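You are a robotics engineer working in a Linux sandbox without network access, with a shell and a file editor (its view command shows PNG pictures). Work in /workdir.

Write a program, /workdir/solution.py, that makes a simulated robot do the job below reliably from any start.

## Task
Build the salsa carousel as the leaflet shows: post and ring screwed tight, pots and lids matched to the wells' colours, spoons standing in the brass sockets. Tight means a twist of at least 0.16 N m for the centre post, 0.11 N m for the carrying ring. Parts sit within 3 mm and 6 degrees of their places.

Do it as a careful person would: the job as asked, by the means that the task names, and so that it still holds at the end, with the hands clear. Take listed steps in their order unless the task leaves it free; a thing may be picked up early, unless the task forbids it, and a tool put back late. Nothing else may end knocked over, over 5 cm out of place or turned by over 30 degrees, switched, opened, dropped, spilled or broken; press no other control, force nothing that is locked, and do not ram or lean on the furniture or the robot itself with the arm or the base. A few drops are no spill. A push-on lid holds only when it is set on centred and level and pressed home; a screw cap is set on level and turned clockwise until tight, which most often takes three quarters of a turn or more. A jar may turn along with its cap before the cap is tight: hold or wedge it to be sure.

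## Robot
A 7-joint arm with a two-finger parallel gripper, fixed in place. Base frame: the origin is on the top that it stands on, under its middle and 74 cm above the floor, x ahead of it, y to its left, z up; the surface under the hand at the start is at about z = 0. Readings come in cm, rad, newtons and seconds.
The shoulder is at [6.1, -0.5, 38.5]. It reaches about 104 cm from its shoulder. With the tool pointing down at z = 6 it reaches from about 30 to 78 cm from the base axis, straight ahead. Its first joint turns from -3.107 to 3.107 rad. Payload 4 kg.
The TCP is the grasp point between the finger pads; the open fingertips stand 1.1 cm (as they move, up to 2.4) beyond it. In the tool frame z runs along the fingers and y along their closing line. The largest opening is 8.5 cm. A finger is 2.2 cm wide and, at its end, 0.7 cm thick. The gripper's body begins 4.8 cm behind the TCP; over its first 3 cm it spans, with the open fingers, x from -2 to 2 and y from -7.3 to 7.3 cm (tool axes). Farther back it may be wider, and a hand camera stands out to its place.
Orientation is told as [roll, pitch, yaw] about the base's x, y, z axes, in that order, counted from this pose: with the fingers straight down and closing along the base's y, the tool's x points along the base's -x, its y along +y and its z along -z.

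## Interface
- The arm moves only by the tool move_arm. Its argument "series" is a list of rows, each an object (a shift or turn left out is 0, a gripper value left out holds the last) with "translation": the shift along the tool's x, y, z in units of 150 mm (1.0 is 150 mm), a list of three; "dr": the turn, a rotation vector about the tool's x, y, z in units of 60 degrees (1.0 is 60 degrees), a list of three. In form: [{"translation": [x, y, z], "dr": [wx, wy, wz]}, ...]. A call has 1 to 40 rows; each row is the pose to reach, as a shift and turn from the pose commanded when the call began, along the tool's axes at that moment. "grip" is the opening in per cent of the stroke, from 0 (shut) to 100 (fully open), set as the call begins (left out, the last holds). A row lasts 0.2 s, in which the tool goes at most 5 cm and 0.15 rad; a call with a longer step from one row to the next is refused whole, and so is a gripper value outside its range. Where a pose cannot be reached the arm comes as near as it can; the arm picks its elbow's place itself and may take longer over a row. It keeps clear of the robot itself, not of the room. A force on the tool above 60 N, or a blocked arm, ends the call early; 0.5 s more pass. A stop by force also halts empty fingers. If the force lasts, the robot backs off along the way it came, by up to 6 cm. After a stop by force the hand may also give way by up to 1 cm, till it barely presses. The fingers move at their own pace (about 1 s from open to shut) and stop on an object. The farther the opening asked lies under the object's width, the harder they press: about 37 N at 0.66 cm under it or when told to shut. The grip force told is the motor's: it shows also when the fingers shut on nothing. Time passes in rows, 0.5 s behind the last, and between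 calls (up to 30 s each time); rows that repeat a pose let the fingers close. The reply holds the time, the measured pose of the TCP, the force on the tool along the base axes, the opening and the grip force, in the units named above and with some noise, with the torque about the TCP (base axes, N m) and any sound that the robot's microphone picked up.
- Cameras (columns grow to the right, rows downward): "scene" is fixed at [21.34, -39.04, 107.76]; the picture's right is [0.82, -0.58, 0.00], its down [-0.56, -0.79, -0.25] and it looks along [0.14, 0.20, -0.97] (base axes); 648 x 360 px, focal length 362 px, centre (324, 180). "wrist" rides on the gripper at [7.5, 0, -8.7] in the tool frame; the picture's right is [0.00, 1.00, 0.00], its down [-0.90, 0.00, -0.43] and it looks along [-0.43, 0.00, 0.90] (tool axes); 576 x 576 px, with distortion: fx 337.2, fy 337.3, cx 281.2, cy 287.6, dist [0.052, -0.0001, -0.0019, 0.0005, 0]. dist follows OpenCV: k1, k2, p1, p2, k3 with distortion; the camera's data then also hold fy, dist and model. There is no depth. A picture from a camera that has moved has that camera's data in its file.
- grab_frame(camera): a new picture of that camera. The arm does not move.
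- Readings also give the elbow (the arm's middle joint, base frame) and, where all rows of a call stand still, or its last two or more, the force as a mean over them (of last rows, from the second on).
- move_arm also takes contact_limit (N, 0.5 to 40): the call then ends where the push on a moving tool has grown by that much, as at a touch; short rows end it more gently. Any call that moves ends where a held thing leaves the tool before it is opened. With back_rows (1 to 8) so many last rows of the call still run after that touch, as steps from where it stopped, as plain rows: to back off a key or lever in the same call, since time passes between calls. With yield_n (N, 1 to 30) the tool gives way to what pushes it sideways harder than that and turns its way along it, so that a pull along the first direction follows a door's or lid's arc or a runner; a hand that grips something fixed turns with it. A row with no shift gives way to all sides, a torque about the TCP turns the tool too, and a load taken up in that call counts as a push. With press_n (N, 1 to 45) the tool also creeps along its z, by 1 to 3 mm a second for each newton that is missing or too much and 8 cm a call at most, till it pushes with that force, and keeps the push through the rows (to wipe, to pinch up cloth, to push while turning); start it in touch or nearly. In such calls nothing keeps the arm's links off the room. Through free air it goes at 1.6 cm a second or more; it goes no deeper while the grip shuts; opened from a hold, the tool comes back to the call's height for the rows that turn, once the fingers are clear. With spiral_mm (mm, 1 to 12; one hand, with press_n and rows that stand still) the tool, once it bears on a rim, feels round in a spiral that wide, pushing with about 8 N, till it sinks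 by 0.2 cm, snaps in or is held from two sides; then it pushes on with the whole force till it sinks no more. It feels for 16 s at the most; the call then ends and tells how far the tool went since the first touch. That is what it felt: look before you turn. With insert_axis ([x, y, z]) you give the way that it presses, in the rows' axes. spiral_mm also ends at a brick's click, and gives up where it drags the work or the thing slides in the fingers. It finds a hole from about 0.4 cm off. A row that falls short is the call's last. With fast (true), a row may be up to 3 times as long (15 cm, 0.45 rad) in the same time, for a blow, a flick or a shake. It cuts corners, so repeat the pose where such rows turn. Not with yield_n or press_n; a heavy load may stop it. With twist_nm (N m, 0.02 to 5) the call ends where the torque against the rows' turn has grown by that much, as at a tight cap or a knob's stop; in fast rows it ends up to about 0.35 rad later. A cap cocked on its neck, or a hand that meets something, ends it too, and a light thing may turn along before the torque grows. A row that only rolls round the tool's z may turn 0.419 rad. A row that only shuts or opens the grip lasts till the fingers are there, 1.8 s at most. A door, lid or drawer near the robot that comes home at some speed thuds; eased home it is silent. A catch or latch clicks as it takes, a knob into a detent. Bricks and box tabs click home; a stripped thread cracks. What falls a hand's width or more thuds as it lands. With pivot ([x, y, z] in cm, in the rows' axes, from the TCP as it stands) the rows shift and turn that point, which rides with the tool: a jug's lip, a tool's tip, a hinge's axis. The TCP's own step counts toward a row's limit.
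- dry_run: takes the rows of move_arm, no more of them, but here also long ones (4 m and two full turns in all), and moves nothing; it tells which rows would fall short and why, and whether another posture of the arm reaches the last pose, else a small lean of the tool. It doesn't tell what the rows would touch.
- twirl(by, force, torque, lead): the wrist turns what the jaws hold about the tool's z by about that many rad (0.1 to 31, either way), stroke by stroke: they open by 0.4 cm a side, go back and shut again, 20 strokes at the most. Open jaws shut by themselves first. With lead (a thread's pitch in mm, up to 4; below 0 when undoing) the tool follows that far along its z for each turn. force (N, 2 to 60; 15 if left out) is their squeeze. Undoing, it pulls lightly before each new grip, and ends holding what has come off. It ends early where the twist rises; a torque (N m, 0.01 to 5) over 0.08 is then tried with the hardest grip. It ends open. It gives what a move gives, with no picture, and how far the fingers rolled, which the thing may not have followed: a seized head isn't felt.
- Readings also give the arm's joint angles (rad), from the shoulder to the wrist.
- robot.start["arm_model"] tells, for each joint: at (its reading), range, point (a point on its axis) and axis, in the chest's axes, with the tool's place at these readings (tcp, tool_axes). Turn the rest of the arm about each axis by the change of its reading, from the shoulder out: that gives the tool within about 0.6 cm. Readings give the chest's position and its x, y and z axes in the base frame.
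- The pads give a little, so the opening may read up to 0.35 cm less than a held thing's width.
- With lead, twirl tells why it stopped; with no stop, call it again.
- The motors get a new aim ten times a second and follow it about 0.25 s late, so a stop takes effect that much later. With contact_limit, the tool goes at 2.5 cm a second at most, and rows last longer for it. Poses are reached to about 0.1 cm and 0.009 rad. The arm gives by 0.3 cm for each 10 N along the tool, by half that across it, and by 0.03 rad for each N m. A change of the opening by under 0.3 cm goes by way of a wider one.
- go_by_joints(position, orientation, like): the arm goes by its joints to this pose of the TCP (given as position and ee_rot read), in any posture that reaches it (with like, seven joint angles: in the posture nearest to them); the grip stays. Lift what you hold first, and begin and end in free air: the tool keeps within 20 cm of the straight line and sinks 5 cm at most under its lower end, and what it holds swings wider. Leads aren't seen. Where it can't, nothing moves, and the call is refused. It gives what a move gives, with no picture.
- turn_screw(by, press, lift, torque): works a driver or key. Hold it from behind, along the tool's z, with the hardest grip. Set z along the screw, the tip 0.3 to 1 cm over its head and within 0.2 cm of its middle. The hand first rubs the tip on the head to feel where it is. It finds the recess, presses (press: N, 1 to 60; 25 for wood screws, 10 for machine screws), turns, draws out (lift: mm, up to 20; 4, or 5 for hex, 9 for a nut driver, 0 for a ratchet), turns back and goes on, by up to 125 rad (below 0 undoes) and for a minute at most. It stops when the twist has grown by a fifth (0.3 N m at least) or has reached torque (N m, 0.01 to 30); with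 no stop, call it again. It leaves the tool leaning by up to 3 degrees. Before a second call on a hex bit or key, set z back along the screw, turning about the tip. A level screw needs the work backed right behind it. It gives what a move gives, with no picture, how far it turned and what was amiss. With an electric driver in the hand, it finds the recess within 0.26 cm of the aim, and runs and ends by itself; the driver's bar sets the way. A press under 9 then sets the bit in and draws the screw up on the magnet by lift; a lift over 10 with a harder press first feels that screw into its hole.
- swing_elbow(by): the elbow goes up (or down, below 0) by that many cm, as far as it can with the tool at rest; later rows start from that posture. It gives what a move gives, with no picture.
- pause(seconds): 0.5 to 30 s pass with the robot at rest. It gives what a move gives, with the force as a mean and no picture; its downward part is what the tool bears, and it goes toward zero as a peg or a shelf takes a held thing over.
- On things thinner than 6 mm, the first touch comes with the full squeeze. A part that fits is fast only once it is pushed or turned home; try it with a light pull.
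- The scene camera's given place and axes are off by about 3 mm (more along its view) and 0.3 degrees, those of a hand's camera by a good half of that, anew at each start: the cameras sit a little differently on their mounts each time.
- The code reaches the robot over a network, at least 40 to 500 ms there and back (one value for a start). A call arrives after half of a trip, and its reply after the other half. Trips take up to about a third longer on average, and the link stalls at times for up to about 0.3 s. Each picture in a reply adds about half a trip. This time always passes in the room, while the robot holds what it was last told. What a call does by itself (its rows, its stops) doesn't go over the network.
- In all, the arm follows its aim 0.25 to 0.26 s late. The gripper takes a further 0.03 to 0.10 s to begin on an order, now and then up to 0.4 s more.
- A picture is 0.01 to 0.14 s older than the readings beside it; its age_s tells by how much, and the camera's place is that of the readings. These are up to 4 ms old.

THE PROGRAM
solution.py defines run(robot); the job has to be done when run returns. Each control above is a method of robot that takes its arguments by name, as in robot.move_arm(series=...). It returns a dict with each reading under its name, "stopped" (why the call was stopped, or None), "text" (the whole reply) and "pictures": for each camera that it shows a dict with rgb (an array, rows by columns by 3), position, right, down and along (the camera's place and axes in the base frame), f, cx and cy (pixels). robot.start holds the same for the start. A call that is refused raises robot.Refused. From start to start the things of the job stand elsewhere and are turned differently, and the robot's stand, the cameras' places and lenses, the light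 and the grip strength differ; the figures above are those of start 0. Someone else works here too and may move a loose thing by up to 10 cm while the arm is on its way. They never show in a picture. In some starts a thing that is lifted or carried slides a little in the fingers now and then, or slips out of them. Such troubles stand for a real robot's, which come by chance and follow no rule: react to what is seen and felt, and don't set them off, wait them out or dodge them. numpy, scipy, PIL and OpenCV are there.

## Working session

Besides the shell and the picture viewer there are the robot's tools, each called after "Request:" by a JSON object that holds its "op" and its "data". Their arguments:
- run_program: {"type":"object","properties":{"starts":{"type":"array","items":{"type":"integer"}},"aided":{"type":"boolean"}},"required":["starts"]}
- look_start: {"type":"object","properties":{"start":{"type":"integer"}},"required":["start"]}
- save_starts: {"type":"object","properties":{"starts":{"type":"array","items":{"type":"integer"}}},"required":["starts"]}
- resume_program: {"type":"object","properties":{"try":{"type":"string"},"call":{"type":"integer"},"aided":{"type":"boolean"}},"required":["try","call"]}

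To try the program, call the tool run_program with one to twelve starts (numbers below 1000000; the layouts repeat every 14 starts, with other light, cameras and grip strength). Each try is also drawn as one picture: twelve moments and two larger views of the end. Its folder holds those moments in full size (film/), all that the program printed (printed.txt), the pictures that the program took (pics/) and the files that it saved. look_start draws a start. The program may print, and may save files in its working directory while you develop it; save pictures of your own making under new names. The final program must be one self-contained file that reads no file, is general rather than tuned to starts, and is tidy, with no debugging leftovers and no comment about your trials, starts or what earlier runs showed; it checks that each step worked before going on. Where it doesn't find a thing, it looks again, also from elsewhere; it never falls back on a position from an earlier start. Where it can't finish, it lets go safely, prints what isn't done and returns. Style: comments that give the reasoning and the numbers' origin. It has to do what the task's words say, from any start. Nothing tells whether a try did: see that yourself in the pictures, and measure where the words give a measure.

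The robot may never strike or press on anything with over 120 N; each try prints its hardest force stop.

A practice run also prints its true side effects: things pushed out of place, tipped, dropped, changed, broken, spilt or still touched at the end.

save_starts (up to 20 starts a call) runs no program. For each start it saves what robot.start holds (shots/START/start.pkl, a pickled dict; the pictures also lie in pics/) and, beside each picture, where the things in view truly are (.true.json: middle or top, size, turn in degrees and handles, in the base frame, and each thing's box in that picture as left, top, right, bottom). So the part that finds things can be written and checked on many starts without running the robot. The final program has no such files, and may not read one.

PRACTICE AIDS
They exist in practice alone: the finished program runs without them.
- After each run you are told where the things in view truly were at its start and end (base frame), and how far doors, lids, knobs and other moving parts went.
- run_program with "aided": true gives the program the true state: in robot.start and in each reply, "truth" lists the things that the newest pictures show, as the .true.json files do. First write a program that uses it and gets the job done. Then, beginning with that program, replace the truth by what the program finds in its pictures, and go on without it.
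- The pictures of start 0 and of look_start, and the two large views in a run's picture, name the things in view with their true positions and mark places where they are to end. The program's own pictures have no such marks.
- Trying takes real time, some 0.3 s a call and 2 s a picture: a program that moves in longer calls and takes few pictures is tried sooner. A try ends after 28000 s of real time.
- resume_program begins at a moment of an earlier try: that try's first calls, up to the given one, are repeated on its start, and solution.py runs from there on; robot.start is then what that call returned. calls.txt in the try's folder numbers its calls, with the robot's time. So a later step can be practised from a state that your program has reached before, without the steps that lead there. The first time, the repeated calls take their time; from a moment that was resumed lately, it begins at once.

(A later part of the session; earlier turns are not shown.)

```bash
cd /workdir; cat src/k_handling.py
```

```text
# ---------------------------------------------------------------- taking things and setting them down

PADS = Pose((0, 0, 1.2))  # the middle of the shut fingers' pads, in the tool's axes
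LEAN = 0.85               # the most that the hand can lean before its camera meets the table
PITCHES = (-0.8, -0.5, -0.25, 0, 0.25, 0.5, 0.8)


class Seat(collections.namedtuple('Seat', 'base offset')):
    @property
    def pose(self):
        return self.base.pose * self.offset

    def spun(self):
        return [Seat(self.base, self.offset * spin(k * 2 * PI / ROUND)) for k in range(ROUND)]


def way_out(part):
    """The shift that takes a part from under the robot's plate, so far that it can rise past it."""
    out = flat(part.pose.p - np.clip(part.pose.p, PLATE.middle - PLATE.half, PLATE.middle + PLATE.half))
    return unit(out) * max(part.radius + 2.0 - np.linalg.norm(out), 0)


class Handling(World):

    def merit(self, room, tool, width):
        """How good a pose of the hand is: room round the fingers first, then ease for the arm. Below 0 it is bad."""
        gap, slack = room.gap(tool(self.hand(width))), ease(tool)
        return min(gap, 1.5) + 3 * min(gap, 0) + 0.1 * min(slack, 4) + 5 * min(slack, 0)

    def best_seat(self, room, part, seats, grip):
        def worth(seat):
            tool = seat.pose * grip
            # With the camera on the outer side, the seat stays in view below the part.
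            outward = flat(tool.p - self.foot.pose.p) @ tool.R[:, 0] / 6 if seat.base.rides_on(self.foot) else 0
            # A screw is set on with the wrist wound back.
            return (self.merit(room, tool, part.girth + 1.0) + 0.4 * outward
                    - 0.03 * abs(wrist_angles(tool)[1] - (5.3 if part.torque else PI)))

        return best((worth(seat), seat) for seat in seats)

    def top_grips(self, part, seats):
        """The grips from above, in the part's axes, each with how well it suits the taking and one of the seats."""
        room = self.room(part)
        for grip in part.grips:
            tools = [part.pose * turn * grip for turn in part.spins()]
            take, tool = best((self.merit(room, tool, part.girth + 1.8) - 0.02 * abs(wrist_angles(tool)[1] - PI), tool)
                              for tool in tools)
            if take > -1.5:
                give = self.best_seat(room, part, seats, grip)[0]
                yield min(take, give) + 0.3 * (take + give) - (PI - grip.tilt), part.pose.inv() * tool, part.girth

    def side_grips(self, part):
        """The grips from all round that the hand can come straight down to, each with its worth and width.

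        One that is square across the part and leans toward its top can set it upright. Others at least move it.
        """
        room, own, skin, axis = self.room(part), Room([part]), part.pose(part.skin), part.pose.R[:, 2]
        for (rank, height), turn, pitch in itertools.product(enumerate(part.waists), range(16), PITCHES):
            waist = Pose(part.pose(height * UP), hand_axes(heading(axis) + turn * PI / 8, pitch))
            x, y, z = waist.inv()(skin).T
            across = y[(np.abs(x) < 1.1) & (z < 1.2)]
            girth, skew = np.ptp(across), abs(axis @ waist.R[:, 1])
            # The fingertips go 1.2 cm past the waist, as far as what lies below lets them.
            tool = waist * Pose((0, across.min() + girth / 2, 1.2 - fingertip(girth)))
            tips = self.hand(girth)[self.hand(girth)[:, 2] > fingertip(girth) - 0.1]
            tool += max(room.rise(tool(tips), 0.25) + 0.15, 0) * UP
            fits = girth < STROKE - 1.4 and own.rise(tool(self.hand(girth + 1.4)), 0.25) < 0
            if fits and tool(tips)[:, 2].min() < waist.p[2] - 0.1:
                merit, slant = self.merit(room, tool, girth + 1.2), np.arccos(np.clip(-axis @ tool.R[:, 2], -1, 1))
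                use = -4 * max(slant, 0.7) - rank if skew < 0.1 else -4 * part.pose.tilt - 3 - rank - 3 * skew
                if merit > -1.5:
                    yield use + 0.5 * merit + 5 * min(merit, 0) - 0.5 * abs(pitch), part.pose.inv() * tool, girth

    def stays(self, part):
        """Measures the part in a new picture; tells whether it is about as it was thought to be."""
        before = part.pose
        self.confirm(part, [self.look()])
        return part.pose.distance(before) < 0.8 and part.pose.angle(before) < 0.4

    def approach(self, part, grip, back):
        """Brings the open fingers round the part, coming in against back; tells whether the grip still suits it."""
        arm = self.arm
        self.go(part.pose * grip + 7 * back)
        if not self.stays(part):
            return False
        arm.line(part.pose * grip + 3.5 * back)
        arm.line(part.pose * grip, contact_limit=4)
        if arm.pose.distance(part.pose * grip) > 0.5:
            part.lose()
            raise Trouble('the fingers met something')
        # Things get moved while the arm is on its way, so the last word is a picture from between the fingers.
        if not self.stays(part):
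            arm.shift(7 * back)
            return False
        arm.settle(part.pose * grip)
        return True

    def take(self, part, seats=()):
        """Grips a part from above, so that it can go into one of the seats; or else in any way, to put it down."""
        arm = self.arm
        for _ in range(3):
            grips = list(self.top_grips(part, seats) if seats else self.side_grips(part))
            if not grips:
                part.lose()
                raise Trouble('there is no room for the hand')
            _, grip, girth = best(grips)
            arm.grip(girth + (1.8 if seats else 1.2))
            if self.approach(part, grip, -part.pose.R @ grip.R[:, 2] if seats else UP):
                break
        else:
            raise Trouble('it keeps changing its place')
        arm.grip(0)
        if not (girth - 0.35 if seats else 0.3) < arm.width < girth + 0.35:
            part.lose()
            raise Trouble('the fingers did not close on it as they should')
        # The pads centre and align the part across themselves; along them the hand's small miss stays in the grip.
        miss = arm.pose.inv() * part.pose * grip
        part.base, part.offset = arm, Pose(miss.p * (1, 0, 1), rot(rotvec(miss.R) * (0, 1, 0))) * grip.inv()
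        arm.load, arm.load_width = part, arm.width

    def lift(self, part):
        self.arm.shift((3.2 if part in self.spoons else 0.8) * UP, step=1.0)
        out = way_out(part)
        if out.any() and not self.arm.shift(out, contact_limit=8):
            raise Trouble('it does not come out from under the plate')

    def measure_held(self, part, view, doubt=False):
        """Finds how the part sits in the fingers; tells whether it has slid along the pads or swung between them."""
        views, before = [view.from_hand()], part.offset

        def worth(found):
            return found.support - 1 / np.sqrt(found.count + 1)  # few edges are easily matched by chance

        def slid(x, z, pitch):
            start = PADS * Pose((x, 0, z), rot([0, pitch, 0])) * PADS.inv() * before
            return fit(views, part.bodies, start, (0.5, 0.12, 0.6, 0, 0.12, 0), PADS)

        # One view tells depth poorly, so a wide search has to be clearly better than the grip as it was made.
        found = fit(views, part.bodies, before, (0.08, 0.08, 0.08, 0, 0.012, 0), PADS)
        if found.support < 0.75 and part is self.turntable:  # the hub's facets twist it as the fingers shut
            before = max(found, fit_any_turn(views, part, before, ()), key=worth).pose
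            found = fit(views, part.bodies, before, (0.08, 0.08, 0.08, 0, 0.012, 0), PADS)
        if found.support < 0.7 or doubt:
            wide = slid(0, 0, 0)
            if wide.support < 0.75:
                starts = itertools.product((0, -0.8, 0.8), (0, 1, 2, 3), (0, -0.22, 0.22, -0.44, 0.44))
                wide = max(itertools.starmap(slid, starts), key=worth)
            if worth(wide) > worth(found) + (0.03 if doubt else 0.1):
                found = wide
        part.offset = found.pose if found.support > 0.5 else before
        return part.offset.distance(before) > 0.35 or part.offset.angle(before) > 0.05

    def set_in(self, part, seats):
        """Carries the held part over the handiest of the seats, lines it up by sight, and lowers it in."""
        arm, doubt = self.arm, False
        seat = self.best_seat(self.room(), part, seats, part.offset.inv())[1]

        def tool(height):
            return seat.pose * part.offset.inv() + (part.travel + height) * UP

        for _ in range(5):
            view = self.look(tool(part.depth + 3))
            slid = self.measure_held(part, view, doubt)
            if slid and part.torque:
                raise Trouble('it has slid in the fingers')  # it has to turn about the hand's own axis
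            if part is not self.turntable:  # that one hides the foot
                self.confirm(seat.base, [view])
            if slid and (arm.aim.distance(tool(part.depth + 3)) > 0.8 or arm.aim.angle(tool(0)) > 0.1):
                seat = self.best_seat(self.room(), part, seats, part.offset.inv())[1]
                continue
            if arm.line(tool(part.depth + 0.5), contact_limit=5):
                arm.settle(tool(part.depth + 0.5))
                if self.lower(part, tool(0).p[2]):
                    return seat
            arm.shift((tool(part.depth + 3).p[2] - arm.aim.p[2]) * UP, step=1.0)
            if doubt:
                break
            doubt = True
        raise Trouble('it does not go into its seat')

    def lower(self, part, home):
        """Lowers till touch, and feels for the opening if that is on a rim; tells whether the hand got to home."""
        arm = self.arm
        for attempt in range(4):
            if arm.shift((home - 0.7 - arm.aim.p[2]) * UP, step=0.5, contact_limit=5, touching=True):
                return False
            high = arm.pose.p[2] - home
            if high < min(part.depth / 2, 0.45) or high > part.depth + 0.4 or attempt == 3:
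                break
            arm.rows([arm.aim] * 2, press_n=8, spiral_mm=3, insert_axis=(-UP @ arm.aim.R).tolist())
            arm.aim = arm.pose
        return -0.5 < high < part.depth / 2

    def back_off(self):
        self.arm.grip(self.arm.width + 1.0)
        self.arm.line(backed(self.arm.aim, 6))

    def let_go(self, part, pose, base=None):
        self.arm.load = None
        part.put(pose, base)
        self.back_off()

    def clear_spot(self, part):
        """A place on the table, in easy reach and off the carousel, where the hand can come in from any side."""
        room = self.room()
        places = np.array([place for place in grid(BASE_AXIS, 62, 1.0) if self.overhang(place) < -2])
        footprint = np.vstack([circle(r, 0, 36) for r in np.linspace(0.5, part.size, 8)])
        funnel = np.vstack([circle(r, max(r - part.size - 2, 0), 24) for r in np.arange(1, 22, 1.5)])
        cost = (100 * (room.rise(places[:, None] + footprint, 1.0) > 0) + room.rise(places[:, None] + funnel)
                + np.maximum(40 - np.linalg.norm(places - BASE_AXIS, axis=1), 0) * 0.5
                + np.linalg.norm(places - flat(self.arm.aim.p), axis=1) * 0.03)
        if self.foot.pose:
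            cost += 20 * (np.linalg.norm(places - self.foot.pose.p, axis=1) < self.turntable.radius + part.size + 2)
        return places[cost.argmin()]

    def spoon_holes(self):
        """The empty sockets and holes of the block."""
        seats = [Seat(self.turntable, upright(*socket[:2], 1.4)) for socket in SOCKETS]
        seats += [Seat(self.block, upright(*hole[:2], 0.6)) for hole in HOLES]
        taken = [spoon.pose for spoon in self.spoons if spoon.pose and spoon is not self.arm.load]
        return [seat for seat in seats if seat.base.pose and all(seat.pose.distance(pose) > 1.5 for pose in taken)]

    def put_down(self, part):
        """Sets the held part down: upright if the hand can lean that far, else so that a next grip can right it."""
        arm = self.arm
        self.measure_held(part, self.look())
        room, grip = self.room(), part.offset.inv()
        slant = np.arctan2(-part.offset.R[0, 2], -part.offset.R[2, 2])  # the part's tilt under an upright hand
        righted = Pose(R=hand_axes(0, np.clip(-slant, -LEAN, LEAN)))
        left = (righted * part.offset).tilt
        rights = left < part.steady or part.pose.tilt > 2.7 and left < 1.75  # from its head it goes to its side
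        if rights and part in self.spoons:  # it would hardly stand by itself
            seats, rights = [seat for hole in self.spoon_holes() for seat in hole.spun()], False
            if self.best_seat(room, part, seats, grip)[0] > 0:
                seat = self.set_in(part, seats)
                return self.let_go(part, seat.pose, seat.base)
        spot, options = self.clear_spot(part), []
        for attitude, turn in itertools.product([Pose(R=arm.aim.R)] + [righted] * bool(rights), range(24)):
            tool = spin(turn * PI / 12) * attitude
            tool += spot - flat(tool(part.offset(part.middle))) - tool(part.offset(part.skin))[:, 2].min() * UP
            worth = min(self.merit(room, pose, arm.width + 1.0) for pose in (tool, backed(tool, 6)))
            lying = tool * part.offset
            if lying.tilt > 1:  # the next grip will lean toward its top
                later = Pose(lying(part.waists[0] * UP), hand_axes(heading(lying.R[:, 2]), PITCHES[-1]))
                worth += 0.5 * np.clip(self.merit(room, backed(later, 3), part.girth + 1.2), -3, 2)
            options.append((worth + 5 * (attitude is righted), tool))
        self.go(best(options)[1] + 3 * UP)
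        arm.shift(-4.5 * UP, step=0.5, contact_limit=4, touching=True)
        self.let_go(part, part.pose)
        part.lose()  # it may have rolled or toppled
```

```bash
cd /workdir; cat src/m_job.py src/z_dev.py dev/exp4.py
```

```text
# ---------------------------------------------------------------- building the carousel

class Job(Handling):

    def __init__(self, robot):
        super().__init__(robot)
        # The leaflet's order, with each part's seat. It shows the spoons with their hollows outward.
        self.seat = {part: Seat(self.foot, upright(0, 0, z))
                     for part, z in ((self.bearing, 1.8), (self.turntable, 2.8), (self.post, 6.5), (self.ring, 15.0))}
        self.seat.update((pot, Seat(self.turntable, upright(*well[:2], 0.8))) for pot, well in zip(self.pots, WELLS))
        self.seat.update((lid, Seat(pot, upright(0, 0, 4.6))) for lid, pot in zip(self.lids, self.pots))
        self.seat.update((spoon, Seat(self.turntable, upright(*socket[:2], 1.4, heading(socket))))
                         for spoon, socket in zip(self.spoons, SOCKETS))
        self.undone = list(self.seat)

    def seats(self, part):
        """The part's seat at the turns that it may take; the turntable at those that leave the rest in easy reach."""
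        if part in self.spoons:
            return [self.seat[part]]
        seats = self.seat[part].spun()
        return sorted(seats, key=lambda seat: -self.ease_later(seat.pose))[:4] if part is self.turntable else seats

    def ease_later(self, table):
        worst = [max(ease(table * Pose(well + 5.5 * UP, hand_axes(heading(well) + PI + turn, -0.2)))
                     for turn in (-0.5, 0, 0.5)) for well in WELLS]
        for spoon, turn in itertools.product(self.spoons, (0, PI)):
            worst.append(max(min(ease(spoon.pose * spin(turn) * grip), ease(table * self.seat[spoon].offset * grip))
                             for grip in spoon.grips[::3]))
        return min(worst)

    # Screwing

    def turn(self, part, angle, **options):
        """Turns the held part about its axis; below 0 is clockwise, which tightens."""
        arm, count = self.arm, int(abs(angle) / 0.13) + 1
        axis = Pose(arm.aim(part.offset.p))
        return arm.rows([axis * spin(angle * (k + 1) / count) * axis.inv() * arm.aim for k in range(count)],
                        touching=True, **options)

    def stroke(self, part):
        """Turns as far as the wrist goes, pressing lightly; tells how far, and whether the part still runs free."""
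        before = self.arm.pose
        # Running free takes under 0.05 N m.
        free = self.turn(part, -np.clip(self.arm.joints[6] + 2.5, 0.3, 2.6), press_n=4.5, twist_nm=0.08)
        return self.arm.pose.angle(before), free

    def wind_back(self, part):
        """Opens, turns the hand back (by half a turn for the flat ring) and grips again on the spindle's axis."""
        arm = self.arm
        arm.grip(2 * part.radius + 1.3)
        arm.raise_elbow()
        turn = 2.5 - arm.joints[6] if part.alike == ROUND else PI
        start = Pose(flat(self.foot.pose.p) + arm.aim.p[2] * UP, hand_axes(arm.aim.yaw + PI))
        arm.settle(start)
        for shares in np.linspace(0, 1, 17)[1:].reshape(2, -1):
            arm.rows([Pose(start.p, rot_z(share * turn) @ start.R) for share in shares])
        arm.settle(Pose(start.p, rot_z(turn) @ start.R))
        arm.grip(0)
        part.offset = Pose(part.offset.p * UP, part.offset.R)

    def tighten(self, part):
        """Turns on in small steps till the twist is 30 % over the task's; tells whether it came tight."""
        twists = []
        for _ in range(20):
            self.turn(part, -0.04)
            twists.append(self.arm.twist(4))
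            if len(twists) > 1 and np.mean(twists[-2:]) > 1.3 * part.torque:
                return True
            if len(twists) > 4 and np.mean(twists[-2:]) < 0.04:
                return False
        return np.mean(twists[-5:]) > 1.1 * part.torque  # a weak grip slips before that

    def start_thread(self, part):
        turned, free = self.stroke(part)
        if not free:
            self.turn(part, min(turned + 0.3, 2.9))
            raise Trouble('it went on crooked')

    def screw(self, part):
        """Screws the held part down and tight. Both threads take about four turns."""
        free = True
        for _ in range(30):
            if self.arm.joints[6] < -1.7:
                self.wind_back(part)
            if free:
                free = self.stroke(part)[1]
            elif self.tighten(part):
                return
            else:
                free = True
        raise Trouble('it does not come tight')

    # Checking

    def misfit(self, part, pose):
        """How far a pose is from the part's seat, as a share of the 3 mm and 6 degrees that the task allows."""
        off = self.seat[part].pose.inv() * pose
        gauge = np.minimum(part.middle, 3.5)  # a spoon may lean in its socket, so it is judged lower down
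        turn = off.angle(Pose()) if part in self.spoons else off.tilt
        return max(np.linalg.norm(off(gauge) - gauge) / 0.3, turn / np.radians(6))

    def seated(self, part, views):
        others = self.others(part)
        pose = fit_any_turn(views, part, part.pose, others).pose if part in self.spoons else part.pose
        found = fit_freely(views, part, pose, others)
        if len(views) > 1:
            # Seen from all round, a part that does sit high or tilted fits some 0.2 worse if it is taken as level.
            resting = self.fit_resting(views, part, pose)
            found = resting if resting.support > found.support - 0.08 else found
        return found.support > 0.6 and self.misfit(part, found.pose) < 1

    def verify(self, part):
        """Checks a part that has just been let go; one view tells depth poorly, so in doubt from all round."""
        views = [self.look()]
        self.confirm(self.foot, views)
        if not self.seated(part, views):
            views = self.look_round(part.pose(part.middle), max(24, part.pose.p[2] + 14))
            self.confirm(self.foot, views)
            if not self.seated(part, views):
                part.lose()
                raise Trouble('it is not in its seat')

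    def inspect(self):
        """A last look from all round. The bearing and the pots are covered now, but they set their covers' places."""
        views = self.look_round(self.foot.pose.p + 9 * UP, 27)
        self.confirm(self.foot, views)
        self.undone = [part for part in self.seat
                       if part not in [self.bearing] + self.pots and not self.seated(part, views)]
        for part in reversed(self.undone):
            part.lose()

    # The steps

    def find_lost(self):
        for part in self.kit:
            if part.offset is None:
                # A part that sits down in a seat rests on nothing that the search knows of.
                kind = next((kind for kind in (self.pots, self.lids) if part in kind), [part])
                seats = self.spoon_holes() if part in self.spoons else [self.seat[k] for k in kind if k in self.seat]
                guesses = [seat.pose * spin(turn) for seat in seats if seat.base.pose for turn in (0, PI / 2)]
                self.locate(part, guesses + [part.last] * bool(part.last))

    def set_aside(self, part):
        self.take(part)
        self.lift(part)
        self.put_down(part)
        self.find_lost()

    def make_way(self):
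        """Moves aside what stands where the turntable is drawn out to, or where it is to end."""
        for part in self.small:
            places = self.foot.pose.p, self.turntable.pose.p + way_out(self.turntable)
            apart = min(np.linalg.norm(flat(part.pose.p - place)) for place in places)
            if part.base is None and apart < self.turntable.radius + part.radius + 0.3:
                self.set_aside(part)

    def fit_part(self, part):
        for _ in range(4):
            if part.fallen or part.waists and not any(self.top_grips(part, self.seats(part))):
                self.set_aside(part)
        if part.fallen:
            raise Trouble('it does not stay upright')
        if part is self.turntable:
            self.make_way()
        seat = self.seat[part]
        # It may have dropped into its seat, or have been left there. What is on its thread must not be lifted.
        there = self.misfit(part, part.pose) < (3 if part.torque else 1)
        if part.torque or not there:
            self.take(part, self.seats(part))
        if not there:
            self.lift(part)
            self.set_in(part, self.seats(part))
            if part.torque:
                self.start_thread(part)
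        try:
            if part.torque:
                self.screw(part)
        finally:
            if part.pose:
                turn = 0 if part in self.spoons else part.pose.yaw - seat.pose.yaw
                self.let_go(part, seat.pose * spin(turn), seat.base)
        self.verify(part)

    def recover(self):
        """Frees the hand, finds what has got lost, and makes sure of the carousel's place."""
        if self.arm.load:
            self.find_lost()  # first, so that nothing is put down on it
            self.put_down(self.arm.load)
        else:
            self.back_off()
        self.find_lost()
        self.confirm(self.foot, [self.look(self.viewpoint(self.foot.pose.p, 24, self.arm.joints[6] + PI))])

    def persist(self, name, action):
        setbacks = 0
        while setbacks < 10:
            try:
                if setbacks:
                    self.recover()
                self.find_lost()
                return action()
            except Trouble as trouble:
                print('%s: %s' % (name, trouble))
                setbacks += 5 if isinstance(trouble, Missing) else 1
        raise Trouble('giving up on the ' + name)

    def build(self):
        self.survey()
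        for _ in range(3):
            while self.undone:
                self.persist(self.undone[0].name, lambda: self.fit_part(self.undone[0]))
                del self.undone[0]
            self.persist('last check', self.inspect)
            if not self.undone:
                return

    def stand_clear(self):
        try:
            if self.arm.load:
                self.put_down(self.arm.load)
        except Trouble:
            self.arm.shift(-self.arm.aim.p[2] * UP, step=0.5, contact_limit=4, touching=True)
            self.arm.load = None
        self.back_off()
        self.arm.rise_to(30)


def run(robot):
    job = Job(robot)
    for action in job.build, job.stand_clear:
        try:
            action()
        except Trouble as trouble:
            print(trouble)
    print('Not done: ' + ', '.join(part.name for part in job.undone) if job.undone else 'The carousel is built.')

# ======== development harness (not in the final program)
import pickle, time, traceback
_log=open('log.txt','w'); _views=[]; _S=dict(n=0,truth=None,job=None,tag='')
def _p(*a): print(*a,file=_log,flush=True)
def _r(x,n=2): return str(np.round(np.asarray(x,float),n).tolist()).replace(' ','')
class _Robot:
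    def __init__(s,r): s._r=r; s.start=r.start; s.Refused=r.Refused
    def __getattr__(s,name):
        f=getattr(s._r,name)
        def g(**kw):
            o=f(**kw); _S['n']+=1
            if name=='grab_frame':
                _S['truth']=o.get('truth'); a=_S['job'].arm; p=dict(o['pictures']['wrist'])
                p['rgb']=cv2.imencode('.png',p['rgb'])[1]
                _views.append((f"{_S['n']}_{_S['tag']}",p,dict({k:v for k,v in a.reply.items() if k not in('pictures','text','arm_model')},truth=_S['truth'],mount=a.mount.copy())))
                _p('  c',_S['n'],'look'); return o
            opts={k:(round(v,1) if isinstance(v,float) else v) for k,v in kw.items() if k!='series'}
            std=('stopped in','mean force','clock','position','ee_rot','ft_force','wrist_torque','gripper_width','grasp_force','joint a','elbow','joints allow','chest')
            ex=' | '.join(l for l in o['text'].split('\n') if not l.startswith(std))
            _p('  c',_S['n'],name[:5],len(kw.get('series',())),opts or '',_r(o['position']),_r(o['ee_rot']),'F',_r(o.get('mean force',o['ft_force']),1),'T',o['wrist_torque'][2],'w',o['gripper_width'],'j',_r(o['joint angles'][2:3]+o['joint angles'][4:],1),'t',o['clock'],('STOP '+o['stopped'][11:110]) if o['stopped'] else '',ex[:200])
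            return o
        return g
print=lambda *a,_o=print,**k:(_p('PRINT',*a),_o(*a)) if 'file' not in k else _o(*a,**k)
_KEY={'foot':'carousel foot','leaflet':'salsa carousel leaflet'}
def _err(part):
    if not _S['truth'] or not part.pose: return ''
    key=_KEY.get(part.name) or ('salsa pot' if part.name.endswith('pot') else 'pot lid' if part.name.endswith('lid') else 'salsa spoon' if part.name[-1].isdigit() else part.name)
    mid=part.pose((0,0,5.4 if key=='salsa spoon' else part.skin[:,2].max()/2))
    T=[t for t in _S['truth'] if t['name']==key]
    if not T: return 'unseen'
    t=min(T,key=lambda t:np.linalg.norm(t['centre']-mid)); e=mid-t['centre']
    y='' if part.alike==ROUND else ' yaw %.1f'%np.degrees(wrap((part.pose.yaw-np.radians(t['yaw'])-{'turntable':PI/2,'salsa spoon':-PI/2}.get(key,0))*part.alike)/part.alike)
    return f"err {_r(e)}{y} tilt {np.degrees(part.pose.tilt):.1f}/{t['tilt']}"+(' BIG' if np.abs(e[:2]).max()>0.25 else '')
_fit=fit; _fits=[]
def fit(*a,**k):
    r=_fit(*a,**k); _fits.append(r); return r
def _fs():
    s=' '.join('%.2f/%d'%(r.support,r.count) for r in (_fits if len(_fits)<4 else [_fits[0],max(_fits,key=lambda r:r.support),_fits[-1]]))+(' (%d fits)'%len(_fits) if len(_fits)>3 else ''); _fits.clear(); return s
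def _wrap(cls,name,after=False):
    f=getattr(cls,name)
    def g(self,*a,**k):
        part=a[0] if a and isinstance(a[0],Part) else None
        if not after:
            _p(name.upper(),part.name if part else ''); _S['tag']=name+'_'+(part.name.replace(' ','') if part else '')
        else: _fits.clear()
        try: r=f(self,*a,**k)
        except Trouble as e:
            if after: _p('  !!',name,repr(e),_fs())
            raise
        if after:
            if name=='confirm' and (part is self.foot or part.rides_on(self.foot) and part not in self.spoons) and self.mounted(): part=self.turntable
            x=''
            if name=='seated': x='misfit %.2f off %s'%(self.misfit(part,_fits[-1].pose),_r((part.pose.inv()*_fits[-1].pose)(part.middle)-part.middle))
            if name=='search': x='worth %.2f'%r[0]+(' at %s tilt %.0f'%(_r(r[1](part.middle)),np.degrees(r[1].tilt)) if r[1] else '')
            _p(' ',name,part.name if part else '',r if isinstance(r,(bool,np.bool_)) else '',_fs(),x,_r(part.pose.p) if part and part.pose else '',_err(part) if part else '',
                     'hand '+_r(part.offset.p)+_r(part.offset.R[:,2],3) if part and part.base is self.arm else '', _r(self.arm.mount,4) if name=='calibrate' else '')
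        return r
    setattr(cls,name,g)
for _n in ('survey','take','lift','set_in','screw','tighten','let_go','locate','verify','put_down','recover','inspect','stand_clear'): _wrap(Job,_n)
for _n in ('confirm','measure_held','find','calibrate','seated','search','locate'): _wrap(Job,_n,True)
_init=Job.__init__
def _i(self,robot): _S['job']=self; _init(self,robot)
Job.__init__=_i
_run=run
def run(robot):
    t=time.time()
    try: globals().get('_experiment',_run)(_Robot(robot))
    except Exception: traceback.print_exc(); _p(traceback.format_exc())
    finally:
        pickle.dump(_views,open('views.pkl','wb')); print('calls',_S['n'],'pics',len(_views),'real %.0f cpu %.0f'%(time.time()-t,time.process_time()))

_FEET={0:(36.0,-5.9),1:(29.5,24.9),2:(31.6,23.9),4:(30.2,26.6),5:(29.0,24.6),6:(30.5,23.6),8:(29.4,23.8),9:(29.5,24.7),10:(32.1,27.4),11:(29.2,25.2),12:(29.7,26.2),13:(27.9,27.9)}
_PLAN={0:'A',1:'A',2:'A',4:'A',5:'B',6:'B',8:'B',9:'B',10:'C',11:'C',12:'C',13:'C'}
_SEED=1
def _truth_of(part):
    key='salsa pot' if part.name.endswith('pot') else 'pot lid' if part.name.endswith('lid') else 'salsa spoon' if part.name[-1].isdigit() else part.name
    return [(t['centre'],t['tilt']) for t in _S['truth'] or [] if t['name']==key]
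def _arm_drops(job,names,rng):
    pending=set(names); rows0=Arm.rows; follow0=Arm.follow
    def follow(self,path):
        part=self.load
        if not(part and part.name in pending and _S['tag'].startswith('set_in') and len(path)>5): return follow0(self,path)
        pending.discard(part.name)
        poses=[p for leg in legs([self.aim]+path,3.5) for p in leg]
        k=int(np.clip(rng.uniform(0.1,1.0)*len(poses),1,len(poses)-1))
        for a in range(0,k,20): rows0(self,poses[a:min(a+20,k)])
        _p('DROP',part.name,'at',_r(part.pose.p),'row',k,'of',len(poses)); self.load=None
        rows0(self,poses[k:k+3],grip=float(min(100,100*(self.width+1.2)/STROKE)))
        self.call('pause',seconds=0.6); self.grip(0); self.load=part; self.check_load()
        _p('DROP FAILED'); raise Trouble('emulated')
    Arm.follow=follow
    loc=Job.locate
    def locate(self,part,g):
        try: return loc(self,part,g)
        finally: _p('  TRUTH',part.name,_truth_of(part))
    Job.locate=locate
def _loosen(job,part):
    job.take(part,job.seats(part)); out=[]
    for k in range(12):
        job.turn(part,0.03); out.append(job.arm.twist(4))
    _p('LOOSEN',part.name,_r(out)); print('loosen',part.name,_r(out))
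    job.let_go(part,job.seat[part].pose*spin(part.pose.yaw-job.seat[part].pose.yaw),job.foot)
    job.persist(part.name,lambda:job.fit_part(part))
def _experiment(robot):
    c=[t for t in robot.start['truth'] if t['name']=='carousel foot'][0]['centre']
    lay=min(_FEET,key=lambda k:np.hypot(_FEET[k][0]-c[0],_FEET[k][1]-c[1])); plan=_PLAN[lay]
    job=Job(robot); rng=np.random.default_rng(100*_SEED+lay); print('plan',plan)
    drops={'A':[job.bearing,job.turntable,job.post,job.ring],'B':job.pots+job.lids,'C':job.spoons}[plan]
    _arm_drops(job,[p.name for p in drops],rng)
    job.survey()
    try:
        for part in job.seat:
            job.persist(part.name,lambda:job.fit_part(part))
            if plan=='A' and part.torque and lay<2: _loosen(job,part)
            if part is drops[-1]: break
        print('done')
    except Trouble as t: print(t)
    job.stand_clear()
```

```bash
cd /workdir; ls dev runs | head -150; cat dev/dv.py dev/sub.py dev/stats.py dev/t14.py
```

```text
dev:
dims.pkl
dims.py
dv.py
exp1.py
exp2.py
exp3.py
exp4.py
geo.py
leaf.png
leaf0.png
lib0.py
lib1.py
m1.png
m2.png
mk.sh
models0.py
mont.py
montage.py
moves.py
o0.txt
o1.txt
pp.sh
q.py
scene_m0.png
scene_m12.png
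scene_m6.png
src_v1
src_v2
stats.py
sub.py
t1.py
t10.py
t11.py
t12.py
t13.py
t14.py
t2.py
t3.py
t4.py
t5.py
t6.py
t7.py
t8.py
t9.py
wrist_m0.png
wrist_m12.png
wrist_m6.png
z.png
z8.png

runs:
002_start0
003_start0
004_start0
005_start0
006_start0
007_start0
008_start0
009_start0
010_start0
011_start0
012_start0
013_start0
013_start1
013_start10
013_start13
013_start17
013_start2
013_start21
013_start4
013_start5
013_start6
013_start8
013_start9
014_start1
015_start1
015_start2
015_start3
015_start4
016_start5
016_start6
016_start7
016_start8
016_start9
017_start2
017_start6
018_start14
018_start15
018_start16
018_start18
018_start19
018_start20
018_start22
018_start23
018_start24
018_start25
018_start26
018_start27
019_start28
019_start29
019_start30
019_start32
019_start33
019_start34
019_start36
019_start37
019_start38
019_start39
019_start40
019_start41
import sys,pickle,glob,os
def load_src(*names):
    code=''.join(open(f).read() for f in sorted(glob.glob('/workdir/src/[a-y]_*.py')) if not names or os.path.basename(f)[0] in names)
    g={}; exec(compile(code,'src','exec'),g); return g
globals().update(load_src())
from geo import tile
def tool_of(o): return Pose(o['position'],Rotation.from_euler('xyz',o['ee_rot']).as_matrix()@TOOL_DOWN)
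def load(run,mount=None,only=None):
    mount=np.zeros(6) if mount is None else mount; V={}
    for n,p,o in pickle.load(open(f'/workdir/runs/{run}/views.pkl','rb')):
        if only and not only(n): continue
        if p['rgb'].ndim<3: p['rgb']=cv2.imdecode(p['rgb'],1)
        if p['rgb'].shape[0]!=576: continue
        if 'position' not in o:
            cam=Pose(p['position'],np.array([p['right'],p['down'],p['along']]).T); t=cam*Pose((7.5,0,-8.7),np.array([[0,1,0],[-0.9026,0,-0.4305],[-0.4305,0,0.9026]]).T).inv()
            o=dict(o,position=t.p,ee_rot=Rotation.from_matrix(t.R@TOOL_DOWN).as_euler('xyz'),gripper_width=8.5)
        v=View(p,tool_of(o),o['gripper_width'],o.get('mount',mount)); v.truth=o.get('truth'); v.o=o; v.name=n; V[n]=v
    return V
def draw(v,pts=(),s=1,box=None,mask=False):
    im=np.uint8(v.soft[:,:,::-1].clip(0,255)).copy()
    if mask: im[v.free<0.5]=im[v.free<0.5]//2+np.uint8([90,0,0])
    x0,y0,x1,y1=box or (0,0,576,576)
    im=cv2.resize(im[y0:y1,x0:x1],None,fx=s,fy=s,interpolation=cv2.INTER_CUBIC)
    for uv,c in pts:
        for u in uv: cv2.circle(im,(int((u[0]-x0+0.5)*s*16-8),int((u[1]-y0+0.5)*s*16-8)),14,c,-1,cv2.LINE_AA,4)
    im=np.ascontiguousarray(im[::-1,::-1]); cv2.putText(im,getattr(v,'name',''),(4,14),0,0.5,(0,255,255),1); return im
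def sub(f,a,b):
    f='/workdir/src/'+f; s=open(f).read(); assert s.count(a)==1,(f,a,s.count(a)); open(f,'w').write(s.replace(a,b))
import sys,re,glob,numpy as np,collections
runs=[r for a in sys.argv[1:] for r in sorted(glob.glob(f'/workdir/runs/{a}*'))]
sup=collections.defaultdict(list); mis=collections.defaultdict(list); held=collections.defaultdict(list); conf=collections.defaultdict(list)
for r in runs:
    L=open(r+'/log.txt').read().split('\n'); out=[]; tq=[]; sec=''
    for i,l in enumerate(L):
        if l and l[0]!=' ' and not l.startswith('PRINT'): sec=l
        if l.startswith('PRINT') and 'calls' not in l and 'is built' not in l: out.append(f'{i+1}:{l[6:]}')
        if l.startswith('TIGHTEN'):
            T=[]
            for m in L[i+1:]:
                if not m.startswith('  c'): break
                T.append(float(re.search(r' T (\S+)',m).group(1)))
            tq.append('%.2f(%d)'%(np.mean(T[-4:]),len(T)//4))
        m=re.match(r'  seated (.*?) (True|False) .*?(\S+)/(\d+) (?:\(\d+ fits\) )?misfit (\S+)',l)
        if m:
            k=re.sub(r'yellow |red |green | \d','',m[1]); sup[k].append(float(m[3])); mis[k].append(float(m[5]))
            if m[2]=='False': out.append(f'{i+1}:unseated {m[1]} {m[3]} {m[5]}')
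        m=re.match(r'  measure_held (.*?) (True|False) (\S+)/(\d+)',l)
        if m:
            held[re.sub(r'yellow |red |green | \d','',m[1])].append(float(m[3]))
            if m[2]=='True': out.append(f'{i+1}:slid {m[1]}')
        m=re.match(r'  confirm (.*?)  (\S+)/(\d+)',l)
        if m: conf[re.sub(r'yellow |red |green | \d','',m[1])].append(float(m[2]))
        if 'BIG' in l: out.append(f'{i+1}:BIG')
        if 'spiral_mm' in l: out.append(f'{i+1}:spiral {sec}')
        if 'go_by' in l or 'out of reach' in l: out.append(f'{i+1}:reach')
    print(r.split('/')[-1],tq,' | '.join(out))
for k in sup: print('%-14s seated sup min %.2f p10 %.2f  misfit max %.2f p90 %.2f | held min %.2f p10 %.2f | conf min %.2f p10 %.2f'%(k,min(sup[k]),np.percentile(sup[k],10),max(mis[k]),np.percentile(mis[k],90),min(held[k]),np.percentile(held[k],10),min(conf[k]),np.percentile(conf[k],10)))
from dv import *
# crop views round a point: run, first view number, count, x y z, half size
def crops(run,n0,count,p,h=60,s=2.5):
    V=load(run,only=lambda n:int(n.split('_')[0])>=n0); ims=[]
    for v in list(V.values())[:count]:
        c=np.clip(v.project(np.array(p,float)).astype(int),h,576-h)
        ims.append(draw(v,[],s,(c[0]-h,c[1]-h,c[0]+h,c[1]+h)))
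    return np.hstack(ims)
if __name__=='__main__':
    rows=[crops(*eval(a)) for a in sys.argv[1:]]
    w=max(r.shape[1] for r in rows)
    cv2.imwrite('/tmp/a.png',np.vstack([np.pad(r,((0,0),(0,w-r.shape[1]),(0,0))) for r in rows]))
```

```bash
cd /workdir; for s in 29 33 34 36 37 39 40 41; do echo == $s; grep -v '^  c ' runs/019_start$s/log.txt | grep -n -E 'DROP|search|TRUTH|PRINT|LOCATE|PUT_DOWN' | cut -c1-230 | head -32; done
```

```text
== 29
1:PRINT plan A
23:DROP bearing ring at [28.95,26.53,10.81] row 7 of 8
24:PRINT bearing ring: it slipped out of the fingers
26:LOCATE bearing ring
27:  search bearing ring  0.82/243 0.84/241 0.81/244 (24 fits) worth 0.81 at [29.16,36.18,0.5] tilt 0    
29:  TRUTH bearing ring [([29.2, 36.1, 0.5], 180)]
49:DROP turntable at [14.08,35.21,9.02] row 5 of 14
50:PRINT turntable: it slipped out of the fingers
52:LOCATE turntable
53:  search turntable  0.92/2676 0.93/2675 0.93/2676 (61 fits) worth 0.93 at [14.26,35.25,1.93] tilt 0    
55:  TRUTH turntable []
72:DROP centre post at [23.36,28.04,9.64] row 13 of 17
73:PRINT centre post: it slipped out of the fingers
75:LOCATE centre post
76:  search centre post  0.88/285 0.88/285 0.27/236 (23 fits) worth 0.88 at [23.83,27.66,9.12] tilt 0    
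78:  TRUTH centre post [([23.8, 27.7, 9.0], 0)]
97:PRINT loosen centre post [-0.22,-0.21,-0.22,-0.19,-0.16,-0.12,-0.08,-0.13,-0.08,-0.04,-0.01,-0.01]
113:DROP carrying ring at [38.16,29.32,13.4] row 6 of 11
114:PRINT carrying ring: it slipped out of the fingers
116:LOCATE carrying ring
117:  search carrying ring  0.90/423 0.90/423 0.89/423 (28 fits) worth 0.89 at [39.94,35.07,0.87] tilt 102    
119:  TRUTH carrying ring [([40.0, 35.1, 0.8], 102)]
122:PRINT carrying ring: there is no room for the hand
126:PRINT carrying ring: there is no room for the hand
130:PRINT carrying ring: there is no room for the hand
134:PRINT carrying ring: there is no room for the hand
138:PRINT carrying ring: there is no room for the hand
142:PRINT carrying ring: there is no room for the hand
146:PRINT carrying ring: there is no room for the hand
150:PRINT carrying ring: there is no room for the hand
154:PRINT carrying ring: there is no room for the hand
155:PRINT giving up on the carrying ring
== 33
1:PRINT plan B
70:PRINT yellow pot: the yellow pot is not where it was
72:LOCATE yellow pot
73:  search yellow pot  0.78/968 0.78/961 0.75/964 (24 fits) worth 0.75 at [31.22,7.52,2.63] tilt 0    
75:  TRUTH yellow pot [([50.8, 6.9, 2.6], 0), ([54.4, 20.5, 2.6], 0), ([31.2, 7.6, 2.6], 0)]
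82:DROP yellow pot at [42.21,22.54,9.86] row 10 of 15
83:PRINT yellow pot: it slipped out of the fingers
85:LOCATE yellow pot
86:  search yellow pot  0.77/686 0.77/686 0.24/843 (23 fits) worth 0.58 at [45.38,30.57,3.11] tilt 69    
87:  search yellow pot  0.43/444 0.84/498 0.23/813 (23 fits) worth 0.64 at [45.37,30.42,3.06] tilt 72    
88:  search yellow pot  0.51/395 0.81/750 0.25/768 (23 fits) worth 0.59 at [54.23,20.41,4.0] tilt 156    
89:  search yellow pot  0.83/742 0.83/742 0.25/945 (23 fits) worth 0.67 at [45.36,30.55,3.07] tilt 69    
90:  search yellow pot  0.53/358 0.80/754 0.22/790 (23 fits) worth 0.62 at [54.4,20.68,4.79] tilt 175    
92:  TRUTH yellow pot [([50.8, 6.9, 2.6], 0), ([54.4, 20.5, 2.6], 0), ([45.4, 30.6, 3.0], 70)]
95:PRINT yellow pot: there is no room for the hand
99:PRINT yellow pot: there is no room for the hand
103:PRINT yellow pot: there is no room for the hand
107:PRINT yellow pot: there is no room for the hand
111:PRINT yellow pot: there is no room for the hand
115:PRINT yellow pot: there is no room for the hand
119:PRINT yellow pot: there is no room for the hand
123:PRINT yellow pot: there is no room for the hand
124:PRINT giving up on the yellow pot
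126:PRINT calls 420 pics 68 real 2461 cpu 367
== 34
1:PRINT plan B
74:DROP yellow pot at [36.13,27.31,8.01] row 14 of 15
75:PRINT yellow pot: it slipped out of the fingers
77:LOCATE yellow pot
78:  search yellow pot  0.79/1027 0.79/1028 0.37/891 (23 fits) worth 0.79 at [35.06,27.89,6.54] tilt 11    
80:  TRUTH yellow pot [([55.2, 14.0, 2.6], 0), ([65.5, 20.5, 2.6], 0), ([35.1, 27.9, 6.6], 11)]
98:DROP red pot at [51.62,18.2,5.72] row 4 of 30
99:PRINT red pot: it slipped out of the fingers
101:LOCATE red pot
102:  search red pot  0.72/886 0.72/886 0.70/883 (24 fits) worth 0.70 at [51.25,18.48,2.63] tilt 0    
104:  TRUTH red pot [([51.3, 18.5, 2.6], 0), ([65.5, 20.5, 2.6], 0), ([35.0, 27.8, 6.2], 0)]
122:DROP green pot at [60.19,20.81,3.27] row 3 of 15
123:PRINT green pot: it slipped out of the fingers
125:LOCATE green pot
126:  search green pot  0.68/925 0.68/925 0.68/922 (24 fits) worth 0.68 at [59.94,20.68,2.63] tilt 0    
128:  TRUTH green pot [([24.5, 25.2, 6.2], 0), ([60.0, 20.7, 2.6], 0), ([34.9, 27.8, 6.2], 0)]
146:DROP yellow lid at [45.11,32.55,7.07] row 5 of 11
147:PRINT yellow lid: it slipped out of the fingers
149:LOCATE yellow lid
150:  search yellow lid  0.95/318 0.96/318 0.96/318 (24 fits) worth 0.96 at [44.84,32.65,1.71] tilt 0    
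152:  TRUTH yellow lid [([68.4, 31.5, 1.7], 0), ([45.8, 22.1, 1.7], 0), ([44.9, 32.6, 1.7], 0)]
170:DROP red lid at [25.47,27.0,11.98] row 38 of 40
171:PRINT red lid: it slipped out of the fingers
173:LOCATE red lid
174:  search red lid  0.40/352 0.47/381 0.30/312 (23 fits) worth 0.47 at [25.46,26.48,8.6] tilt 43    
175:  search red lid  0.79/278 0.79/278 0.34/298 (23 fits) worth 0.79 at [25.41,26.52,10.38] tilt 4    
176:  search red lid  0.45/421 0.52/360 0.25/287 (23 fits) worth 0.52 at [23.92,25.08,5.7] tilt 160    
177:  search red lid  0.45/293 0.74/23 0.46/22 (23 fits) worth 0.28 at [46.68,49.23,2.91] tilt 109    
178:  search red lid  0.31/435 0.41/403 0.00/0 (23 fits) worth 0.19 at [44.48,49.5,2.42] tilt 93    
180:  TRUTH red lid [([25.4, 26.5, 10.5], 0), ([45.8, 22.1, 1.7], 0), ([34.9, 27.8, 9.9], 0)]
181:PRINT red lid: the red lid is not to be seen
183:LOCATE red lid
== 36
1:PRINT plan B
72:DROP yellow pot at [37.54,27.81,7.19] row 9 of 11
73:PRINT yellow pot: it slipped out of the fingers
75:LOCATE yellow pot
76:  search yellow pot  0.82/938 0.82/938 0.30/892 (23 fits) worth 0.82 at [37.37,27.75,6.81] tilt 0    
78:  TRUTH yellow pot [([54.2, 14.5, 2.6], 0), ([64.0, 17.9, 2.6], 0), ([37.4, 27.7, 6.8], 0)]
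96:DROP red pot at [27.95,14.62,12.83] row 16 of 24
97:PRINT red pot: it slipped out of the fingers
99:LOCATE red pot
100:  search red pot  0.78/932 0.78/926 0.19/182 (23 fits) worth 0.78 at [28.13,14.8,6.79] tilt 1    
102:  TRUTH red pot [([28.1, 14.7, 6.8], 0), ([64.0, 17.9, 2.6], 0), ([33.8, 28.3, 6.2], 0)]
120:DROP green pot at [58.88,18.44,2.95] row 3 of 15
121:PRINT green pot: it slipped out of the fingers
123:LOCATE green pot
124:  search green pot  0.79/928 0.80/925 0.79/925 (24 fits) worth 0.79 at [57.61,18.66,2.63] tilt 0    
126:  TRUTH green pot [([23.4, 25.6, 6.2], 0), ([57.6, 18.7, 2.6], 0), ([33.8, 28.3, 6.2], 0)]
144:DROP yellow lid at [50.7,29.21,6.48] row 4 of 11
145:PRINT yellow lid: it slipped out of the fingers
147:LOCATE yellow lid
148:  search yellow lid  0.99/305 0.99/305 0.75/276 (24 fits) worth 0.75 at [50.91,29.31,1.71] tilt 0    
150:  TRUTH yellow lid [([64.0, 37.9, 1.7], 0), ([45.9, 27.0, 1.7], 0), ([50.9, 29.3, 1.8], 4)]
168:DROP red lid at [48.92,39.07,15.17] row 12 of 38
169:PRINT red lid: it slipped out of the fingers
171:LOCATE red lid
172:  search red lid  0.77/501 0.77/501 0.28/222 (23 fits) worth 0.63 at [47.07,42.93,1.89] tilt 129    
174:  TRUTH red lid [([47.0, 42.9, 1.8], 130), ([45.8, 26.9, 1.7], 0), ([33.9, 28.3, 9.9], 0)]
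177:PRINT red lid: there is no room for the hand
181:PRINT red lid: there is no room for the hand
185:PRINT red lid: there is no room for the hand
189:PRINT red lid: there is no room for the hand
193:PRINT red lid: there is no room for the hand
197:PRINT red lid: there is no room for the hand
== 37
1:PRINT plan B
72:DROP yellow pot at [41.22,20.27,9.44] row 6 of 11
73:PRINT yellow pot: it slipped out of the fingers
75:LOCATE yellow pot
76:  search yellow pot  0.45/481 0.61/436 0.22/841 (23 fits) worth 0.61 at [40.53,14.82,3.12] tilt 95    
78:  TRUTH yellow pot [([53.1, 21.4, 2.6], 0), ([62.8, 11.6, 2.6], 0), ([40.5, 14.6, 3.0], 90)]
83:PRINT yellow pot: the yellow pot is not where it was
85:LOCATE yellow pot
86:  search yellow pot  0.77/598 0.85/686 0.80/913 (24 fits) worth 0.80 at [53.08,21.44,2.63] tilt 0    
88:  TRUTH yellow pot [([53.1, 21.4, 2.6], 0), ([62.8, 11.6, 2.6], 0), ([40.5, 14.6, 3.0], 90)]
103:PRINT red pot: the red pot is not where it was
105:LOCATE red pot
106:  search red pot  0.59/418 0.59/394 0.04/947 (23 fits) worth 0.59 at [62.62,11.56,4.21] tilt 149    
107:  search red pot  0.62/247 0.74/290 0.06/679 (23 fits) worth 0.74 at [32.92,29.98,7.78] tilt 154    
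108:  search red pot  0.47/867 0.63/581 0.04/655 (23 fits) worth 0.63 at [32.69,29.97,8.21] tilt 166    
110:  TRUTH red pot [([32.7, 30.0, 6.2], 0), ([62.8, 11.6, 2.6], 0), ([40.5, 14.6, 3.0], 90)]
113:PRINT red pot: there is no room for the hand
117:PRINT red pot: there is no room for the hand
121:PRINT red pot: there is no room for the hand
125:PRINT red pot: there is no room for the hand
129:PRINT red pot: there is no room for the hand
133:PRINT red pot: there is no room for the hand
137:PRINT red pot: there is no room for the hand
141:PRINT red pot: there is no room for the hand
145:PRINT red pot: there is no room for the hand
146:PRINT giving up on the red pot
148:PRINT calls 432 pics 67 real 1694 cpu 130
== 39
1:PRINT plan C
72:PRINT yellow pot: it slipped out of the fingers
74:LOCATE yellow pot
75:  search yellow pot  0.86/949 0.86/949 0.86/952 (24 fits) worth 0.86 at [45.58,19.48,2.63] tilt 0    
77:  TRUTH yellow pot [([54.9, 15.6, 2.6], 0), ([63.6, 17.1, 2.6], 0), ([45.6, 19.5, 2.6], 0)]
115:PRINT yellow lid: the yellow lid is not where it was
117:LOCATE yellow lid
118:  search yellow lid  0.96/339 0.97/340 0.97/340 (24 fits) worth 0.97 at [52.68,27.4,1.71] tilt 0    
120:  TRUTH yellow lid [([68.4, 31.4, 1.7], 0), ([45.7, 29.5, 1.7], 0), ([52.7, 27.4, 1.7], 0)]
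165:DROP spoon 1 at [45.38,40.29,5.77] row 7 of 30
166:PRINT spoon 1: it slipped out of the fingers
168:LOCATE spoon 1
169:  search spoon 1  0.82/334 0.84/334 0.84/334 (38 fits) worth 0.84 at [43.97,31.69,0.63] tilt 89    
171:  TRUTH spoon 1 [([44.1, 32.1, 0.5], 90), ([58.7, 39.9, 6.0], 0), ([64.6, 40.8, 6.0], 0)]
175:PRINT spoon 1: the fingers met something
177:LOCATE spoon 1
178:  search spoon 1  0.82/350 0.84/351 0.83/352 (38 fits) worth 0.83 at [44.0,31.78,0.63] tilt 89    
180:  TRUTH spoon 1 [([44.1, 32.1, 0.5], 90), ([58.7, 39.9, 6.0], 0), ([64.6, 40.8, 6.0], 0)]
184:PRINT spoon 1: the fingers met something
186:LOCATE spoon 1
187:  search spoon 1  0.82/351 0.83/351 0.82/349 (38 fits) worth 0.82 at [43.97,31.7,0.66] tilt 89    
189:  TRUTH spoon 1 [([44.1, 32.1, 0.5], 90), ([58.7, 39.9, 6.0], 0), ([64.6, 40.8, 6.0], 0)]
193:PRINT spoon 1: the fingers met something
195:LOCATE spoon 1
196:  search spoon 1  0.80/350 0.82/356 0.82/356 (38 fits) worth 0.82 at [43.97,31.7,0.62] tilt 90    
198:  TRUTH spoon 1 [([44.1, 32.1, 0.5], 90), ([58.7, 39.9, 6.0], 0), ([64.6, 40.8, 6.0], 0)]
205:PUT_DOWN spoon 1
208:LOCATE spoon 1
209:  search spoon 1  0.85/345 0.85/345 0.85/346 (38 fits) worth 0.85 at [53.08,19.88,0.59] tilt 90    
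211:  TRUTH spoon 1 [([53.2, 19.6, 0.5], 90), ([58.7, 39.9, 6.0], 0), ([64.6, 40.8, 6.0], 0)]
215:PRINT spoon 1: the fingers met something
217:LOCATE spoon 1
== 40
1:PRINT plan C
141:DROP spoon 1 at [46.53,38.06,6.07] row 4 of 24
142:PRINT spoon 1: it slipped out of the fingers
144:LOCATE spoon 1
145:  search spoon 1  0.87/341 0.87/340 0.86/339 (38 fits) worth 0.86 at [44.51,31.48,0.68] tilt 87    
147:  TRUTH spoon 1 [([44.6, 31.8, 0.5], 90), ([55.8, 37.9, 6.0], 0), ([61.8, 38.0, 6.0], 0)]
154:PRINT spoon 1: it keeps changing its place
162:PRINT spoon 1: it keeps changing its place
169:PRINT spoon 1: the fingers met something
171:LOCATE spoon 1
172:  search spoon 1  0.80/353 0.91/368 0.90/365 (38 fits) worth 0.90 at [44.51,31.5,0.62] tilt 89    
174:  TRUTH spoon 1 [([44.6, 31.8, 0.5], 90), ([55.8, 37.9, 6.0], 0), ([61.8, 38.0, 6.0], 0)]
179:PRINT spoon 1: the fingers met something
181:LOCATE spoon 1
182:  search spoon 1  0.80/355 0.90/364 0.90/364 (38 fits) worth 0.90 at [44.58,31.68,0.58] tilt 90    
184:  TRUTH spoon 1 [([44.6, 31.8, 0.5], 90), ([55.8, 37.9, 6.0], 0), ([61.8, 38.0, 6.0], 0)]
188:PRINT spoon 1: the fingers met something
190:LOCATE spoon 1
191:  search spoon 1  0.84/353 0.89/363 0.89/363 (38 fits) worth 0.89 at [44.59,31.71,0.58] tilt 90    
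193:  TRUTH spoon 1 [([44.6, 31.8, 0.5], 90), ([55.8, 37.9, 6.0], 0), ([61.8, 38.0, 6.0], 0)]
197:PRINT spoon 1: the fingers met something
199:LOCATE spoon 1
200:  search spoon 1  0.85/353 0.90/362 0.90/362 (38 fits) worth 0.90 at [44.59,31.7,0.61] tilt 90    
202:  TRUTH spoon 1 [([44.6, 31.8, 0.5], 90), ([55.8, 37.9, 6.0], 0), ([61.8, 38.0, 6.0], 0)]
208:PUT_DOWN spoon 1
211:LOCATE spoon 1
212:  search spoon 1  0.85/352 0.91/358 0.91/358 (38 fits) worth 0.91 at [55.97,18.11,0.59] tilt 89    
214:  TRUTH spoon 1 [([56.1, 17.9, 0.5], 90), ([55.8, 37.9, 6.0], 0), ([61.8, 38.0, 6.0], 0)]
219:PUT_DOWN spoon 1
244:DROP spoon 2 at [30.19,16.19,11.76] row 17 of 20
245:PRINT spoon 2: it slipped out of the fingers
247:LOCATE spoon 2
== 41
1:PRINT plan C
25:PRINT bearing ring: the foot is not where it was
27:PUT_DOWN bearing ring
51:PRINT calls 40 pics 11 real 185 cpu 27
```

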